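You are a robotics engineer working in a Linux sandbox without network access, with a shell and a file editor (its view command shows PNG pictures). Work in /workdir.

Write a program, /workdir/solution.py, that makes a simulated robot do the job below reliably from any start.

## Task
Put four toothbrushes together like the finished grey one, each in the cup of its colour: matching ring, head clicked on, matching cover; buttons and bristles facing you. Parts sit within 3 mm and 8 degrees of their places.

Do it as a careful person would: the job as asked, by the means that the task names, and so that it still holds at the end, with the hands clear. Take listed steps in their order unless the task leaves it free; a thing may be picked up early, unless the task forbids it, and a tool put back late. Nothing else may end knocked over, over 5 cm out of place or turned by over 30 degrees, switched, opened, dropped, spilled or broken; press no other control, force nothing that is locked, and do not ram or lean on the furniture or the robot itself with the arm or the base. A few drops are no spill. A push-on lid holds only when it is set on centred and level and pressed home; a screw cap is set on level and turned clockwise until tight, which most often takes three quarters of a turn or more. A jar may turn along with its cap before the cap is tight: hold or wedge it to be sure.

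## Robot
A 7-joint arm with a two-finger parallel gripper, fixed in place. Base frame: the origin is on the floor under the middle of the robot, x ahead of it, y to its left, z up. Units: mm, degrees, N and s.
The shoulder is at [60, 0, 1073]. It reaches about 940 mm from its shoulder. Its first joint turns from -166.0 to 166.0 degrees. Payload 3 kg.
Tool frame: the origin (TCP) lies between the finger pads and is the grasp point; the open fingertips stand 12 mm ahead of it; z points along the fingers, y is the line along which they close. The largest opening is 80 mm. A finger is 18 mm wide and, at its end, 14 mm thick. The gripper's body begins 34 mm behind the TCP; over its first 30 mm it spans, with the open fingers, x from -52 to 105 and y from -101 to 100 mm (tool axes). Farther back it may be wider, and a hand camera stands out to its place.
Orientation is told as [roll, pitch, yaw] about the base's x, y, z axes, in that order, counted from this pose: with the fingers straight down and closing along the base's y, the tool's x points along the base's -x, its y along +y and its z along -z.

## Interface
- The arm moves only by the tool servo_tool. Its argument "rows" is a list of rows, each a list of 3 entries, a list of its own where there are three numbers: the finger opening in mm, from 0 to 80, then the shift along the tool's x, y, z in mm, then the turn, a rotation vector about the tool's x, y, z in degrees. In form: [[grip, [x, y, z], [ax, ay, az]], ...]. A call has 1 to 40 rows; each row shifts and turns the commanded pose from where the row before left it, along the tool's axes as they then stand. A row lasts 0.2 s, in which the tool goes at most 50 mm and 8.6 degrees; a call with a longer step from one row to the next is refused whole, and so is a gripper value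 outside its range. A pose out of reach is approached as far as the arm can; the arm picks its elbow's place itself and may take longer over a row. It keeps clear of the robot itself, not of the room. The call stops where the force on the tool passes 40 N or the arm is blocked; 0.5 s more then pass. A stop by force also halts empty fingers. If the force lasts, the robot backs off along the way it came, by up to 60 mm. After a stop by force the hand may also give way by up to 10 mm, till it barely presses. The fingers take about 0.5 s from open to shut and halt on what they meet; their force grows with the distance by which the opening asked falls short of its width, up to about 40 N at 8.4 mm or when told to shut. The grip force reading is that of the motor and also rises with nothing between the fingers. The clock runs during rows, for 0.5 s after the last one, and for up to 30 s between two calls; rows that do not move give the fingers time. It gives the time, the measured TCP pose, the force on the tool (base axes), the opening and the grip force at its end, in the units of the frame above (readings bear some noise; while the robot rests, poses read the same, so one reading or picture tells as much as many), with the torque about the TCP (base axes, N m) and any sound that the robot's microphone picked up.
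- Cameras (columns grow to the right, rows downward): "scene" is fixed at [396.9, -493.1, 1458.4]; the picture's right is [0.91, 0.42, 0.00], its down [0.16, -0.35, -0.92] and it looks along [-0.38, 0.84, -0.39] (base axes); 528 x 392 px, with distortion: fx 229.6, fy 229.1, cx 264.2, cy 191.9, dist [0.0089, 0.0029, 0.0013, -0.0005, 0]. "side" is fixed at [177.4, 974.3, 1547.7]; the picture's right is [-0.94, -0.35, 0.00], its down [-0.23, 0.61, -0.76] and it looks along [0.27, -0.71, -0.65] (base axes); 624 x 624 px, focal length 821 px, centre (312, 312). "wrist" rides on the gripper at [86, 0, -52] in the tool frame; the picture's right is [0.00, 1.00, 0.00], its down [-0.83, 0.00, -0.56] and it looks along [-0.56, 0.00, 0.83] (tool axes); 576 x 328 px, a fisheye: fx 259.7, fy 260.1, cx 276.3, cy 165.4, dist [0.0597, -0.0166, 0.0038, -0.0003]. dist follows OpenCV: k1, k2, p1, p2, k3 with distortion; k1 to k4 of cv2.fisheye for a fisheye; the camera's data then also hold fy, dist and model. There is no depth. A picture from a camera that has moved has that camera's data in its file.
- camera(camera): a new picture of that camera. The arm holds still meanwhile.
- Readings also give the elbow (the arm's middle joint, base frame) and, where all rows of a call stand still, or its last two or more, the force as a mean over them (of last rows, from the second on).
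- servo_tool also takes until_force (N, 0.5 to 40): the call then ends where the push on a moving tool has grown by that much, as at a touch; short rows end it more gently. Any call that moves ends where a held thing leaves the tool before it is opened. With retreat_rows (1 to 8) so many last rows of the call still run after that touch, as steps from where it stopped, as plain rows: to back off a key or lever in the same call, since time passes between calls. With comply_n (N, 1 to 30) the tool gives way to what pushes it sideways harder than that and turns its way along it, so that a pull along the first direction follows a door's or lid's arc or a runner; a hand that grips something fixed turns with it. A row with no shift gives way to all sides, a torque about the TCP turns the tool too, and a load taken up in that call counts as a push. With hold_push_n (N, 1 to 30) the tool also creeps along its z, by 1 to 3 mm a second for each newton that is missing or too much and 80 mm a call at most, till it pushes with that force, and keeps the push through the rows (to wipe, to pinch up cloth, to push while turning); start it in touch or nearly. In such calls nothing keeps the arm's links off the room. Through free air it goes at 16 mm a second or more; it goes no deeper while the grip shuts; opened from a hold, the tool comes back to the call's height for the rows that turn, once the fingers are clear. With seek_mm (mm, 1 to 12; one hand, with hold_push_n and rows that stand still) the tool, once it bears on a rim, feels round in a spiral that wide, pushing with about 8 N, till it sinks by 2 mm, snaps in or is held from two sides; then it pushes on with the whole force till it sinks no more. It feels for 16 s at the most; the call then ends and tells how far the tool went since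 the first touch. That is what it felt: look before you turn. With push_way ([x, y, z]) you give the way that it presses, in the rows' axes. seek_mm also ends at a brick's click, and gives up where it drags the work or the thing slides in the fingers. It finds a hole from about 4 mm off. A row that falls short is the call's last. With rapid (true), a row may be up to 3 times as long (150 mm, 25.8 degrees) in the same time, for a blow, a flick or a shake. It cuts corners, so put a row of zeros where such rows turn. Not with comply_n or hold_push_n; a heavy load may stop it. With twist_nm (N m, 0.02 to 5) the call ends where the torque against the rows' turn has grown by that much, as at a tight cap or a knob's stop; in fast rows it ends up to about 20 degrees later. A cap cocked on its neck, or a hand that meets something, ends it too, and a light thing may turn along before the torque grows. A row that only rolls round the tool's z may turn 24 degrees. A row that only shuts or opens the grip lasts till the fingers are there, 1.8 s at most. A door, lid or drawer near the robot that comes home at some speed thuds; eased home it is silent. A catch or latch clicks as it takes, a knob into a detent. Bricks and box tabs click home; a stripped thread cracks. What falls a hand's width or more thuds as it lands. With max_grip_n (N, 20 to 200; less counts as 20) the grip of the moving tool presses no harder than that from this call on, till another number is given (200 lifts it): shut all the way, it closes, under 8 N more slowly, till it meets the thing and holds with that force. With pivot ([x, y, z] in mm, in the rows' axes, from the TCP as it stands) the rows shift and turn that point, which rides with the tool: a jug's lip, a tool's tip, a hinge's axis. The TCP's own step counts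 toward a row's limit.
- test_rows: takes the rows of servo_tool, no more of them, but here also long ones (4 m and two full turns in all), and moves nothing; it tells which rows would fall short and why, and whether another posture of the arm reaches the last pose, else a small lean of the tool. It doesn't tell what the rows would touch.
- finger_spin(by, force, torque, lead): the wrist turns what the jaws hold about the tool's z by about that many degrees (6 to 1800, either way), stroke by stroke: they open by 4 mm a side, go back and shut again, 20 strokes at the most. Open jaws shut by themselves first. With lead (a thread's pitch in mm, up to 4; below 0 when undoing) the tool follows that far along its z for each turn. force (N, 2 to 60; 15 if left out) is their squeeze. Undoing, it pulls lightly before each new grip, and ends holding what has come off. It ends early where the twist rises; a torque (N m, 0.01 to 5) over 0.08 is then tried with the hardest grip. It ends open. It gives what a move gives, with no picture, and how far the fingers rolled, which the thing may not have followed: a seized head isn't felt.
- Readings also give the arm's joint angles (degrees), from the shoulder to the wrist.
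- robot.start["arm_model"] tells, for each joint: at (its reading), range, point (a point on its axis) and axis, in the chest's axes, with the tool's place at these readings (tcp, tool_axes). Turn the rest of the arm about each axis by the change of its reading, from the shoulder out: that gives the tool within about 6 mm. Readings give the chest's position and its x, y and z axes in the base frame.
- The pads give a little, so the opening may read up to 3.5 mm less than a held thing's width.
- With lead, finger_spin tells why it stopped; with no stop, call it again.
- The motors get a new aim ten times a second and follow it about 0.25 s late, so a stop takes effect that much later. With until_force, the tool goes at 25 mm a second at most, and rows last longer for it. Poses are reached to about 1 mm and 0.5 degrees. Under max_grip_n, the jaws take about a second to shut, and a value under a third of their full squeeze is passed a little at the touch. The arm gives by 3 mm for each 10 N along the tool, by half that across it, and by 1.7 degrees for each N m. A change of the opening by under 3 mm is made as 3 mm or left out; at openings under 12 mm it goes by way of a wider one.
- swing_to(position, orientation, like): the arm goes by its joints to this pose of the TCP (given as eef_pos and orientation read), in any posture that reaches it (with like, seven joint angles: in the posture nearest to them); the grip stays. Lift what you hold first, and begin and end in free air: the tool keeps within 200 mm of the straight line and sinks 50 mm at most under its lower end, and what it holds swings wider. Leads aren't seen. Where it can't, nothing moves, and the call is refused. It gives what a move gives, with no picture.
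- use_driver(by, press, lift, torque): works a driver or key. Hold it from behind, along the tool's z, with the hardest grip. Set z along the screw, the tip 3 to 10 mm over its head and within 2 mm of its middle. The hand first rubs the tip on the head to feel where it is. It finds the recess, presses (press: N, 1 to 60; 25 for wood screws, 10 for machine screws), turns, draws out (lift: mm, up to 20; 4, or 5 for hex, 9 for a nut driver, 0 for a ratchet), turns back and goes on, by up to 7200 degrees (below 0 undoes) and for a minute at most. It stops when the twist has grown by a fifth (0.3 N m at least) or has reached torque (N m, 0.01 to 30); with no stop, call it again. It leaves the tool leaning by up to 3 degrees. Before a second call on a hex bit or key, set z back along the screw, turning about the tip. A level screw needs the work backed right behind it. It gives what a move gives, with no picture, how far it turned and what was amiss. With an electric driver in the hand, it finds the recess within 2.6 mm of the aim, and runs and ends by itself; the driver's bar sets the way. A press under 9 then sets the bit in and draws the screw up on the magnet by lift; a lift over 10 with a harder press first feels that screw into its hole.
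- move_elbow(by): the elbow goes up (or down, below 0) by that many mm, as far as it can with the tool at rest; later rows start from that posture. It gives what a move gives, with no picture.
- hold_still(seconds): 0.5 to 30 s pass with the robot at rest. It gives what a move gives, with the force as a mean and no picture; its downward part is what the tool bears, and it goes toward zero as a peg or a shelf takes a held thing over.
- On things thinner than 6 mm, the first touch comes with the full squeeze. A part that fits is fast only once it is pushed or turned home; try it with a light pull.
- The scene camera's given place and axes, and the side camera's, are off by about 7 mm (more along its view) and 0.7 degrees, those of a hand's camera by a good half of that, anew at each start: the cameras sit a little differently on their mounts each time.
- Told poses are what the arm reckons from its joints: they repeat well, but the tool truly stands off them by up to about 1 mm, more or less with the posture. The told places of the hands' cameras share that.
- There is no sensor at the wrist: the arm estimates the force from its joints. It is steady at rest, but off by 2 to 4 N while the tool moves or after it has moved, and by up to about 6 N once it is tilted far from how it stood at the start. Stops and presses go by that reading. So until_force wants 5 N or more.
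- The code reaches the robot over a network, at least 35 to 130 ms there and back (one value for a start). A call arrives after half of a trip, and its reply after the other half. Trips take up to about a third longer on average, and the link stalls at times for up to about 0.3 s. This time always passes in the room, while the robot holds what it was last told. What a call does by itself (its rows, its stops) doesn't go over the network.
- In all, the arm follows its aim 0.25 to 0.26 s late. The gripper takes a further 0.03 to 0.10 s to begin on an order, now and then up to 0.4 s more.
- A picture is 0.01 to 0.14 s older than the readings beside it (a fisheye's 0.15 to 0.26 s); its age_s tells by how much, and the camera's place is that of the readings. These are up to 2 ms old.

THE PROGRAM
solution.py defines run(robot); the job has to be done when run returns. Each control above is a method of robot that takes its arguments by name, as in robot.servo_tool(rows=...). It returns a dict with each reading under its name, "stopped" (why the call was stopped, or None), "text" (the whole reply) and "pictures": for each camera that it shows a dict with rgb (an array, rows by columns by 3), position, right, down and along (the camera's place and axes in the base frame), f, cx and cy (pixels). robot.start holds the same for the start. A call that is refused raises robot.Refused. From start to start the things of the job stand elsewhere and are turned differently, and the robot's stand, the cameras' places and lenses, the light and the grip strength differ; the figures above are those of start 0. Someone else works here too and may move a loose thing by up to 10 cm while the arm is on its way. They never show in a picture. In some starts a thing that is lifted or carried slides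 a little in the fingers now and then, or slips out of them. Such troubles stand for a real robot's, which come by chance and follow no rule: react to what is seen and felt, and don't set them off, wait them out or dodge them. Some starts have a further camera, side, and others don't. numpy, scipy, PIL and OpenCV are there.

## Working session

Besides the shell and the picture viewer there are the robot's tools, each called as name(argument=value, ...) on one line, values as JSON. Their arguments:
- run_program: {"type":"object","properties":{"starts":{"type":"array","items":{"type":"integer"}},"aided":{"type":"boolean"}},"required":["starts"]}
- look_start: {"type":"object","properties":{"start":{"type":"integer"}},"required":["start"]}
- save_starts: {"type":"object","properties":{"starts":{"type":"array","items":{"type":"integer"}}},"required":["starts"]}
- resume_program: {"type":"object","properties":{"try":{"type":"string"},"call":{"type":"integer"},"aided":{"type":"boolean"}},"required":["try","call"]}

Start 0 reads:
t: 0.0
eef_pos: [68.0, 436.0, 1138.3]
orientation: [-0.1, 0.0, 0.1]
ft_force: [0.0, 0.0, 0.0]
torque: [0.0, 0.0, 0.0]
gripper_width: 80.0
grasp_force: 0.0
joint angles: [64.5, -23.6, 21.4, 131.4, 8.9, 71.1, 81.2]
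elbow: [9.1, -38.0, 1393.0]
chest position: [0.1, 0.0, 1072.8]
chest axes: [[1.0, 0.0, 0.0], [0.0, 1.0, 0.0], [0.0, 0.0, 1.0]]
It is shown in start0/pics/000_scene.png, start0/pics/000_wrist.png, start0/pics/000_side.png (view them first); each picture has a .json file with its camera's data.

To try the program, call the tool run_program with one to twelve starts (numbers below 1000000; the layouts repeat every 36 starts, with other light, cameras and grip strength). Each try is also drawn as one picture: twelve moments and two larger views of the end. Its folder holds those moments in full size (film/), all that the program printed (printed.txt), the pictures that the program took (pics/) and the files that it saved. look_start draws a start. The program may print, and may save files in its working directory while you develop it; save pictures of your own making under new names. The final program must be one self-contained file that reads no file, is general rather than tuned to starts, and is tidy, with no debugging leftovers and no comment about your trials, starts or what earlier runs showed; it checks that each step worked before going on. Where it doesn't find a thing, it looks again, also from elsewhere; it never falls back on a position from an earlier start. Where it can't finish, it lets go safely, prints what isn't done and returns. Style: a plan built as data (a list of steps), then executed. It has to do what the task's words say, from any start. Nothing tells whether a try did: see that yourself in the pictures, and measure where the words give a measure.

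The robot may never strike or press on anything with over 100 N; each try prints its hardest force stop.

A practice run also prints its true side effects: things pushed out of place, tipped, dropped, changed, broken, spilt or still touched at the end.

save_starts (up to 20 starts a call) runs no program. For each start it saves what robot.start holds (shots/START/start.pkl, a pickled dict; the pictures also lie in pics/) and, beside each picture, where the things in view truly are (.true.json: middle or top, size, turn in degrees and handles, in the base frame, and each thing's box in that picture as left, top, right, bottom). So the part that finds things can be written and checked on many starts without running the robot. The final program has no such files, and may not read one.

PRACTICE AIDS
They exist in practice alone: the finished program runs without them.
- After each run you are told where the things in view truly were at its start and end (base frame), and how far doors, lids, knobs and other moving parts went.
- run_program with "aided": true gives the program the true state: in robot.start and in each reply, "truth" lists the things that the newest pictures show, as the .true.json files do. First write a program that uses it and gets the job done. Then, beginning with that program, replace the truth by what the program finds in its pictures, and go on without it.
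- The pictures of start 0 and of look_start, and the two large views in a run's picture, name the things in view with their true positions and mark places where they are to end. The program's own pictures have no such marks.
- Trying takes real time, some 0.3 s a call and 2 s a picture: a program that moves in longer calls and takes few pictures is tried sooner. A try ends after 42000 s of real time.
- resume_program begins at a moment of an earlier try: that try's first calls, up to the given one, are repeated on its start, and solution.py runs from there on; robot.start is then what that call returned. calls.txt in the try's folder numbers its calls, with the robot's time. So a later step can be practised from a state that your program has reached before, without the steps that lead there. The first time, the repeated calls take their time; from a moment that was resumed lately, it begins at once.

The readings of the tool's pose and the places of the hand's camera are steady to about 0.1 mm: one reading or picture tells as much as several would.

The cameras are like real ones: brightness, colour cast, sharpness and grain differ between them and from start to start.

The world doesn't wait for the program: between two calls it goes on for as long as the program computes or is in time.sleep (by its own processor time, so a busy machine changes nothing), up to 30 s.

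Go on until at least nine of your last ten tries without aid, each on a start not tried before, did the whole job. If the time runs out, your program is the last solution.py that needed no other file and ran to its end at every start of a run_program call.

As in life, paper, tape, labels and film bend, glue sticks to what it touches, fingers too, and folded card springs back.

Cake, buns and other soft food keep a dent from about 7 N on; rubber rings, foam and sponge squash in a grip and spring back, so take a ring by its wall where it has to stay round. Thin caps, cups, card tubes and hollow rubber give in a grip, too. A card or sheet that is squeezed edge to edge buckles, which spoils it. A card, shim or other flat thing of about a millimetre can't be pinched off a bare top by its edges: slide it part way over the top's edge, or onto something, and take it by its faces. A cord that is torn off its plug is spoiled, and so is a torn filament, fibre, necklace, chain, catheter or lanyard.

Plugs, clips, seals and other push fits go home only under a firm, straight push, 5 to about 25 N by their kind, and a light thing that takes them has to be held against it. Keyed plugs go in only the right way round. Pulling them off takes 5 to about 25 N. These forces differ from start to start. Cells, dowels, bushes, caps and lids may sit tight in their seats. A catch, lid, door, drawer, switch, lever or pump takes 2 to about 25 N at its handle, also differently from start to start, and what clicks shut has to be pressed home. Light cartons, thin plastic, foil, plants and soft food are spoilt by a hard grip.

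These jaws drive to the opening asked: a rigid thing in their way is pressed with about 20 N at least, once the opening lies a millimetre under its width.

```bash
cd /workdir; ls -laR . | head -50; cat start0/pics/*.json; nproc; free -g; python3 -c "import cv2, numpy, scipy, sys; print(cv2.__version__, numpy.__version__, scipy.__version__, sys.version)"
```

```text
.:
total 16
drwxr-xr-x  4 agent agent 4096 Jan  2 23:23 .
drwxr-xr-x 22 root  root  4096 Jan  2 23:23 ..
drwxr-xr-x  2 agent agent 4096 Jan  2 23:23 pics
drwxr-xr-x  3 agent agent 4096 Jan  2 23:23 start0

./pics:
total 8
drwxr-xr-x 2 agent agent 4096 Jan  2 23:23 .
drwxr-xr-x 4 agent agent 4096 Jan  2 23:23 ..

./start0:
total 12
drwxr-xr-x 3 agent agent 4096 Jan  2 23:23 .
drwxr-xr-x 4 agent agent 4096 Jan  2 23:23 ..
drwxr-xr-x 2 agent agent 4096 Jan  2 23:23 pics

./start0/pics:
total 1128
drwxr-xr-x 2 agent agent   4096 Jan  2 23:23 .
drwxr-xr-x 3 agent agent   4096 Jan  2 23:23 ..
-rw-r--r-- 1 agent agent    274 Jan  1  1970 000_scene.json
-rw-r--r-- 1 agent agent 319413 Jan  1  1970 000_scene.png
-rw-r--r-- 1 agent agent    197 Jan  1  1970 000_side.json
-rw-r--r-- 1 agent agent 490596 Jan  1  1970 000_side.png
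-rw-r--r-- 1 agent agent    271 Jan  1  1970 000_wrist.json
-rw-r--r-- 1 agent agent 322350 Jan  1  1970 000_wrist.png
{"position": [396.9, -493.1, 1458.4], "right": [0.9096, 0.4155, 0.0], "down": [0.1619, -0.3545, -0.9209], "along": [-0.3826, 0.8377, -0.3897], "f": 229.6, "cx": 264.2, "cy": 191.9, "fy": 229.1, "dist": [0.0089, 0.0029, 0.0013, -0.0005, 0], "model": "radial", "age_s": 0.039}{"position": [177.4, 974.3, 1547.7], "right": [-0.9363, -0.3511, 0.0], "down": [-0.2287, 0.6098, -0.7589], "along": [0.2665, -0.7106, -0.6512], "f": 821.3, "cx": 312.0, "cy": 312.0, "age_s": 0.034}{"position": [-19.1, 435.5, 1191.1], "right": [-0.0003, 1.0, -0.0011], "down": [0.8271, 0.001, 0.5621], "along": [0.5621, -0.0008, -0.8271], "f": 259.7, "cx": 276.3, "cy": 165.4, "fy": 260.1, "dist": [0.0597, -0.0166, 0.0038, -0.0003], "model": "fisheye", "age_s": 0.164}2
               total        used        free      shared  buff/cache   available
Mem:               3           0           3           0           0           3
Swap:              0           0           0
4.12.0 2.3.5 1.16.1 3.13.15 (main, Aug  5 2026, 12:25:43) [GCC 15.3.0]
```

View /workdir/start0/pics/000_scene.png

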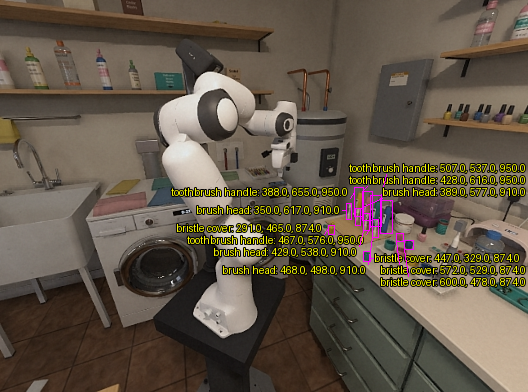

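View /workdir/start0/pics/000_wrist.png

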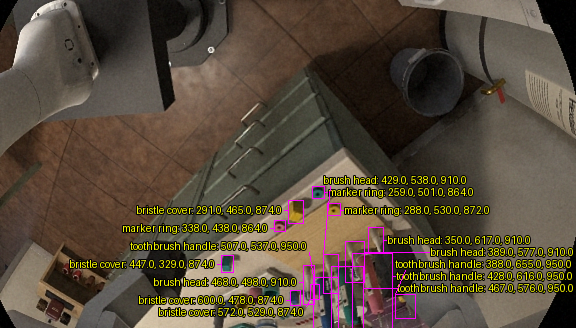

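View /workdir/start0/pics/000_side.png

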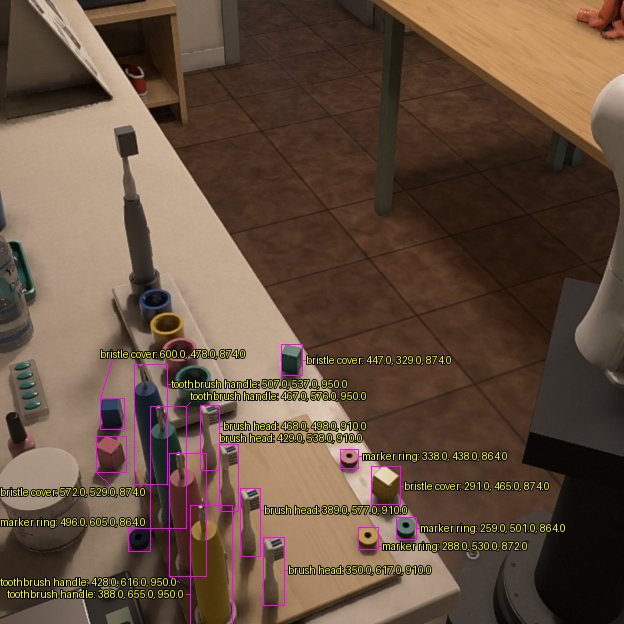

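save_starts(starts=[0,1,2,3,4,5,6,7,8,9,10,11,12,13,14,15,16,17,18,19])

```text
shots/0: start.pkl, pics/000_scene.true.json, pics/000_wrist.true.json, pics/000_side.true.json
shots/1: start.pkl, pics/000_scene.true.json, pics/000_wrist.true.json, pics/000_side.true.json
shots/2: start.pkl, pics/000_scene.true.json, pics/000_wrist.true.json, pics/000_side.true.json
shots/3: start.pkl, pics/000_scene.true.json, pics/000_wrist.true.json, pics/000_side.true.json
shots/4: start.pkl, pics/000_scene.true.json, pics/000_wrist.true.json, pics/000_side.true.json
shots/5: start.pkl, pics/000_scene.true.json, pics/000_wrist.true.json, pics/000_side.true.json
shots/6: start.pkl, pics/000_scene.true.json, pics/000_wrist.true.json, pics/000_side.true.json
shots/7: start.pkl, pics/000_scene.true.json, pics/000_wrist.true.json, pics/000_side.true.json
shots/8: start.pkl, pics/000_scene.true.json, pics/000_wrist.true.json, pics/000_side.true.json
shots/9: start.pkl, pics/000_scene.true.json, pics/000_wrist.true.json, pics/000_side.true.json
shots/10: start.pkl, pics/000_scene.true.json, pics/000_wrist.true.json, pics/000_side.true.json
shots/11: start.pkl, pics/000_scene.true.json, pics/000_wrist.true.json, pics/000_side.true.json
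shots/12: start.pkl, pics/000_scene.true.json, pics/000_wrist.true.json, pics/000_side.true.json
shots/13: start.pkl, pics/000_scene.true.json, pics/000_wrist.true.json, pics/000_side.true.json
shots/14: start.pkl, pics/000_scene.true.json, pics/000_wrist.true.json, pics/000_side.true.json
shots/15: start.pkl, pics/000_scene.true.json, pics/000_wrist.true.json, pics/000_side.true.json
shots/16: start.pkl, pics/000_scene.true.json, pics/000_wrist.true.json, pics/000_side.true.json
shots/17: start.pkl, pics/000_scene.true.json, pics/000_wrist.true.json, pics/000_side.true.json
shots/18: start.pkl, pics/000_scene.true.json, pics/000_wrist.true.json, pics/000_side.true.json
shots/19: start.pkl, pics/000_scene.true.json, pics/000_wrist.true.json, pics/000_side.true.json
```

save_starts(starts=[20,21,22,23,24,25,26,27,28,29,30,31,32,33,34,35])

```text
shots/20: start.pkl, pics/000_scene.true.json, pics/000_wrist.true.json, pics/000_side.true.json
shots/21: start.pkl, pics/000_scene.true.json, pics/000_wrist.true.json, pics/000_side.true.json
shots/22: start.pkl, pics/000_scene.true.json, pics/000_wrist.true.json, pics/000_side.true.json
shots/23: start.pkl, pics/000_scene.true.json, pics/000_wrist.true.json, pics/000_side.true.json
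shots/24: start.pkl, pics/000_scene.true.json, pics/000_wrist.true.json, pics/000_side.true.json
shots/25: start.pkl, pics/000_scene.true.json, pics/000_wrist.true.json, pics/000_side.true.json
shots/26: start.pkl, pics/000_scene.true.json, pics/000_wrist.true.json, pics/000_side.true.json
shots/27: start.pkl, pics/000_scene.true.json, pics/000_wrist.true.json, pics/000_side.true.json
shots/28: start.pkl, pics/000_scene.true.json, pics/000_wrist.true.json, pics/000_side.true.json
shots/29: start.pkl, pics/000_scene.true.json, pics/000_wrist.true.json, pics/000_side.true.json
shots/30: start.pkl, pics/000_scene.true.json, pics/000_wrist.true.json, pics/000_side.true.json
shots/31: start.pkl, pics/000_scene.true.json, pics/000_wrist.true.json, pics/000_side.true.json
shots/32: start.pkl, pics/000_scene.true.json, pics/000_wrist.true.json, pics/000_side.true.json
shots/33: start.pkl, pics/000_scene.true.json, pics/000_wrist.true.json, pics/000_side.true.json
shots/34: start.pkl, pics/000_scene.true.json, pics/000_wrist.true.json, pics/000_side.true.json
shots/35: start.pkl, pics/000_scene.true.json, pics/000_wrist.true.json, pics/000_side.true.json
```

```bash
cd /workdir; ls -la shots/0 shots/0/pics; cat shots/0/pics/000_side.true.json; python3 -c "
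import pickle
d=pickle.load(open('shots/0/start.pkl','rb'))
for k,v in d.items():
    if k!='pictures': print(k,':',v)
for k,v in d['pictures'].items():
    print(k,{a:(b if a!='rgb' else b.shape) for a,b in v.items()})
"
```

```text
shots/0:
total 2316
drwxr-xr-x  3 agent agent    4096 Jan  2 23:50 .
drwxr-xr-x 38 agent agent    4096 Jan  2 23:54 ..
drwxr-xr-x  2 agent agent    4096 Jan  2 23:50 pics
-rw-r--r--  1 agent agent 2359079 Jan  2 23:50 start.pkl

shots/0/pics:
total 1132
drwxr-xr-x 2 agent agent   4096 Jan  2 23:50 .
drwxr-xr-x 3 agent agent   4096 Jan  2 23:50 ..
-rw-r--r-- 1 agent agent    274 Jan  1  1970 000_scene.json
-rw-r--r-- 1 agent agent 312382 Jan  1  1970 000_scene.png
-rw-r--r-- 1 agent agent   2662 Jan  1  1970 000_scene.true.json
-rw-r--r-- 1 agent agent    197 Jan  1  1970 000_side.json
-rw-r--r-- 1 agent agent 483412 Jan  1  1970 000_side.png
-rw-r--r-- 1 agent agent   2777 Jan  1  1970 000_side.true.json
-rw-r--r-- 1 agent agent    271 Jan  1  1970 000_wrist.json
-rw-r--r-- 1 agent agent 319634 Jan  1  1970 000_wrist.png
-rw-r--r-- 1 agent agent   2749 Jan  1  1970 000_wrist.true.json
{"time_s": 0.0, "things": [{"name": "toothbrush handle", "centre": [467.0, 576.0, 950.0], "size": [27.0, 27.0, 165.0], "yaw": -45.0, "tilt": 0, "foot_top_z": [868.0, 1033.0], "box": [150, 406, 186, 528]}, {"name": "marker ring", "centre": [259.0, 501.0, 864.0], "size": [19.0, 19.0, 9.0], "yaw": 136.0, "tilt": 0, "foot_top_z": [860.0, 869.0], "box": [396, 517, 416, 539]}, {"name": "bristle cover", "centre": [447.0, 329.0, 874.0], "size": [18.0, 21.0, 29.0], "yaw": -87.0, "tilt": 0, "foot_top_z": [860.0, 889.0], "box": [281, 344, 302, 375]}, {"name": "toothbrush handle", "centre": [428.0, 616.0, 950.0], "size": [27.0, 27.0, 165.0], "yaw": -45.0, "tilt": 0, "foot_top_z":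 [868.0, 1033.0], "box": [169, 453, 206, 576]}, {"name": "marker ring", "centre": [338.0, 438.0, 864.0], "size": [19.0, 19.0, 9.0], "yaw": -66.0, "tilt": 0, "foot_top_z": [860.0, 869.0], "box": [340, 449, 358, 468]}, {"name": "bristle cover", "centre": [572.0, 529.0, 874.0], "size": [18.0, 21.0, 29.0], "yaw": 83.0, "tilt": 0, "foot_top_z": [860.0, 889.0], "box": [96, 436, 126, 472]}, {"name": "toothbrush handle", "centre": [388.0, 655.0, 950.0], "size": [27.0, 27.0, 165.0], "yaw": -45.0, "tilt": 0, "foot_top_z": [868.0, 1033.0], "box": [190, 505, 232, 624]}, {"name": "marker ring", "centre": [288.0, 530.0, 872.0], "size": [19.0, 19.0, 9.0], "yaw": -20.0, "tilt": 0, "foot_top_z": [868.0, 877.0], "box": [358, 527, 378, 549]}, {"name": "bristle cover", "centre": [291.0, 465.0, 874.0], "size": [18.0, 21.0, 29.0], "yaw": 68.0, "tilt": 0, "foot_top_z": [860.0, 889.0], "box": [371, 466, 400, 504]}, {"name": "toothbrush handle", "centre": [507.0, 537.0, 950.0], "size": [27.0, 27.0, 165.0], "yaw": -45.0, "tilt": 0, "foot_top_z": [868.0, 1033.0], "box": [134, 364, 167, 484]}, {"name": "marker ring", "centre": [496.0, 605.0, 864.0], "size": [19.0, 19.0, 9.0], "yaw": -107.0, "tilt": 0, "foot_top_z": [860.0, 869.0], "box": [128, 528, 150, 551]}, {"name": "bristle cover", "centre": [600.0, 478.0, 874.0], "size": [18.0, 21.0, 29.0], "yaw": 116.0, "tilt": 0, "foot_top_z": [860.0, 889.0], "box": [100, 398, 124, 429]}, {"name": "brush head", "centre": [350.0, 617.0, 910.0], "size": [14.0, 19.0, 84.0], "yaw": -45.0, "tilt": 0, "foot_top_z": [868.0, 952.0], "box": [263, 537, 284, 605]}, {"name": "brush head", "centre": [389.0, 577.0, 910.0], "size": [14.0, 19.0, 84.0], "yaw": -45.0, "tilt": 0, "foot_top_z": [868.0, 952.0], "box": [240, 488, 260, 556]}, {"name": "brush head", "centre": [429.0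, 538.0, 910.0], "size": [14.0, 19.0, 84.0], "yaw": -45.0, "tilt": 0, "foot_top_z": [868.0, 952.0], "box": [219, 444, 238, 511]}, {"name": "brush head", "centre": [468.0, 498.0, 910.0], "size": [14.0, 19.0, 84.0], "yaw": -45.0, "tilt": 0, "foot_top_z": [868.0, 952.0], "box": [200, 405, 219, 470]}]}stopped : None
text : t: 0.0
eef_pos: [68.0, 436.0, 1138.3]
orientation: [-0.1, 0.0, 0.1]
ft_force: [0.0, 0.0, 0.0]
torque: [0.0, 0.0, 0.0]
gripper_width: 80.0
grasp_force: 0.0
joint angles: [64.5, -23.6, 21.4, 131.4, 8.9, 71.1, 81.2]
elbow: [9.1, -38.0, 1393.0]
chest position: [0.1, 0.0, 1072.8]
chest axes: [[1.0, 0.0, 0.0], [0.0, 1.0, 0.0], [0.0, 0.0, 1.0]]
t : 0.0
eef_pos : [68.0, 436.0, 1138.3]
orientation : [-0.1, 0.0, 0.1]
ft_force : [0.0, 0.0, 0.0]
torque : [0.0, 0.0, 0.0]
gripper_width : 80.0
grasp_force : 0.0
joint angles : [64.5, -23.6, 21.4, 131.4, 8.9, 71.1, 81.2]
elbow : [9.1, -38.0, 1393.0]
chest position : [0.1, 0.0, 1072.8]
chest axes : [[1.0, 0.0, 0.0], [0.0, 1.0, 0.0], [0.0, 0.0, 1.0]]
arm_model : {'at': [64.49, -23.64, 21.4, 131.38, 8.87, 71.08, 81.25], 'range': [[-164.0, 164.0], [-99.0, 99.0], [-164.0, 164.0], [6.0, 174.0], [-164.0, 164.0], [-33.0, 179.0], [-209.0, 119.0]], 'point': [[60.0, 0.0, 0.0], [60.0, 0.0, 0.0], [5.4, -114.4, 289.5], [8.6, -37.9, 320.3], [54.7, 349.2, 272.4], [54.7, 349.2, 272.4], [68.0, 436.1, 165.3]], 'axis': [[0.0, 0.0, 1.0], [-0.9025, 0.4307, 0.0], [-0.1727, -0.3619, 0.9161], [-0.9842, 0.0993, -0.1463], [0.1427, 0.9348, -0.3254], [-0.9886, 0.1507, -0.0006], [0.0005, -0.0012, -1.0]], 'slides': [False, False, False, False, False, False, False], 'tcp': [68.1, 435.9, 65.3], 'tool_axes': [[-1.0, -0.0015, -0.0005], [-0.0015, 1.0, -0.0012], [0.0005, -0.0012, -1.0]]}
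scene {'position': array([ 396.9, -493.1, 1458.4]), 'right': array([0.9096, 0.4155, 0.    ]), 'down': array([ 0.1619, -0.3545, -0.9209]), 'along': array([-0.3826,  0.8377, -0.3897]), 'f': 229.6, 'cx': 264.2, 'cy': 191.9, 'fy': 229.1, 'dist': array([ 0.0089,  0.0029,  0.0013, -0.0005,  0.    ]), 'model': 'radial', 'age_s': 0.039, 'rgb': (392, 528, 3)}
wrist {'position': array([ -19.1,  435.5, 1191.1]), 'right': array([-3.0e-04,  1.0e+00, -1.1e-03]), 'down': array([0.8271, 0.001 , 0.5621]), 'along': array([ 5.621e-01, -8.000e-04, -8.271e-01]), 'f': 259.7, 'cx': 276.3, 'cy': 165.4, 'fy': 260.1, 'dist': array([ 0.0597, -0.0166,  0.0038, -0.0003]), 'model': 'fisheye', 'age_s': 0.164, 'rgb': (328, 576, 3)}
side {'position': array([ 177.4,  974.3, 1547.7]), 'right': array([-0.9363, -0.3511,  0.    ]), 'down': array([-0.2287,  0.6098, -0.7589]), 'along': array([ 0.2665, -0.7106, -0.6512]), 'f': 821.3, 'cx': 312.0, 'cy': 312.0, 'age_s': 0.034, 'rgb': (624, 624, 3)}
```

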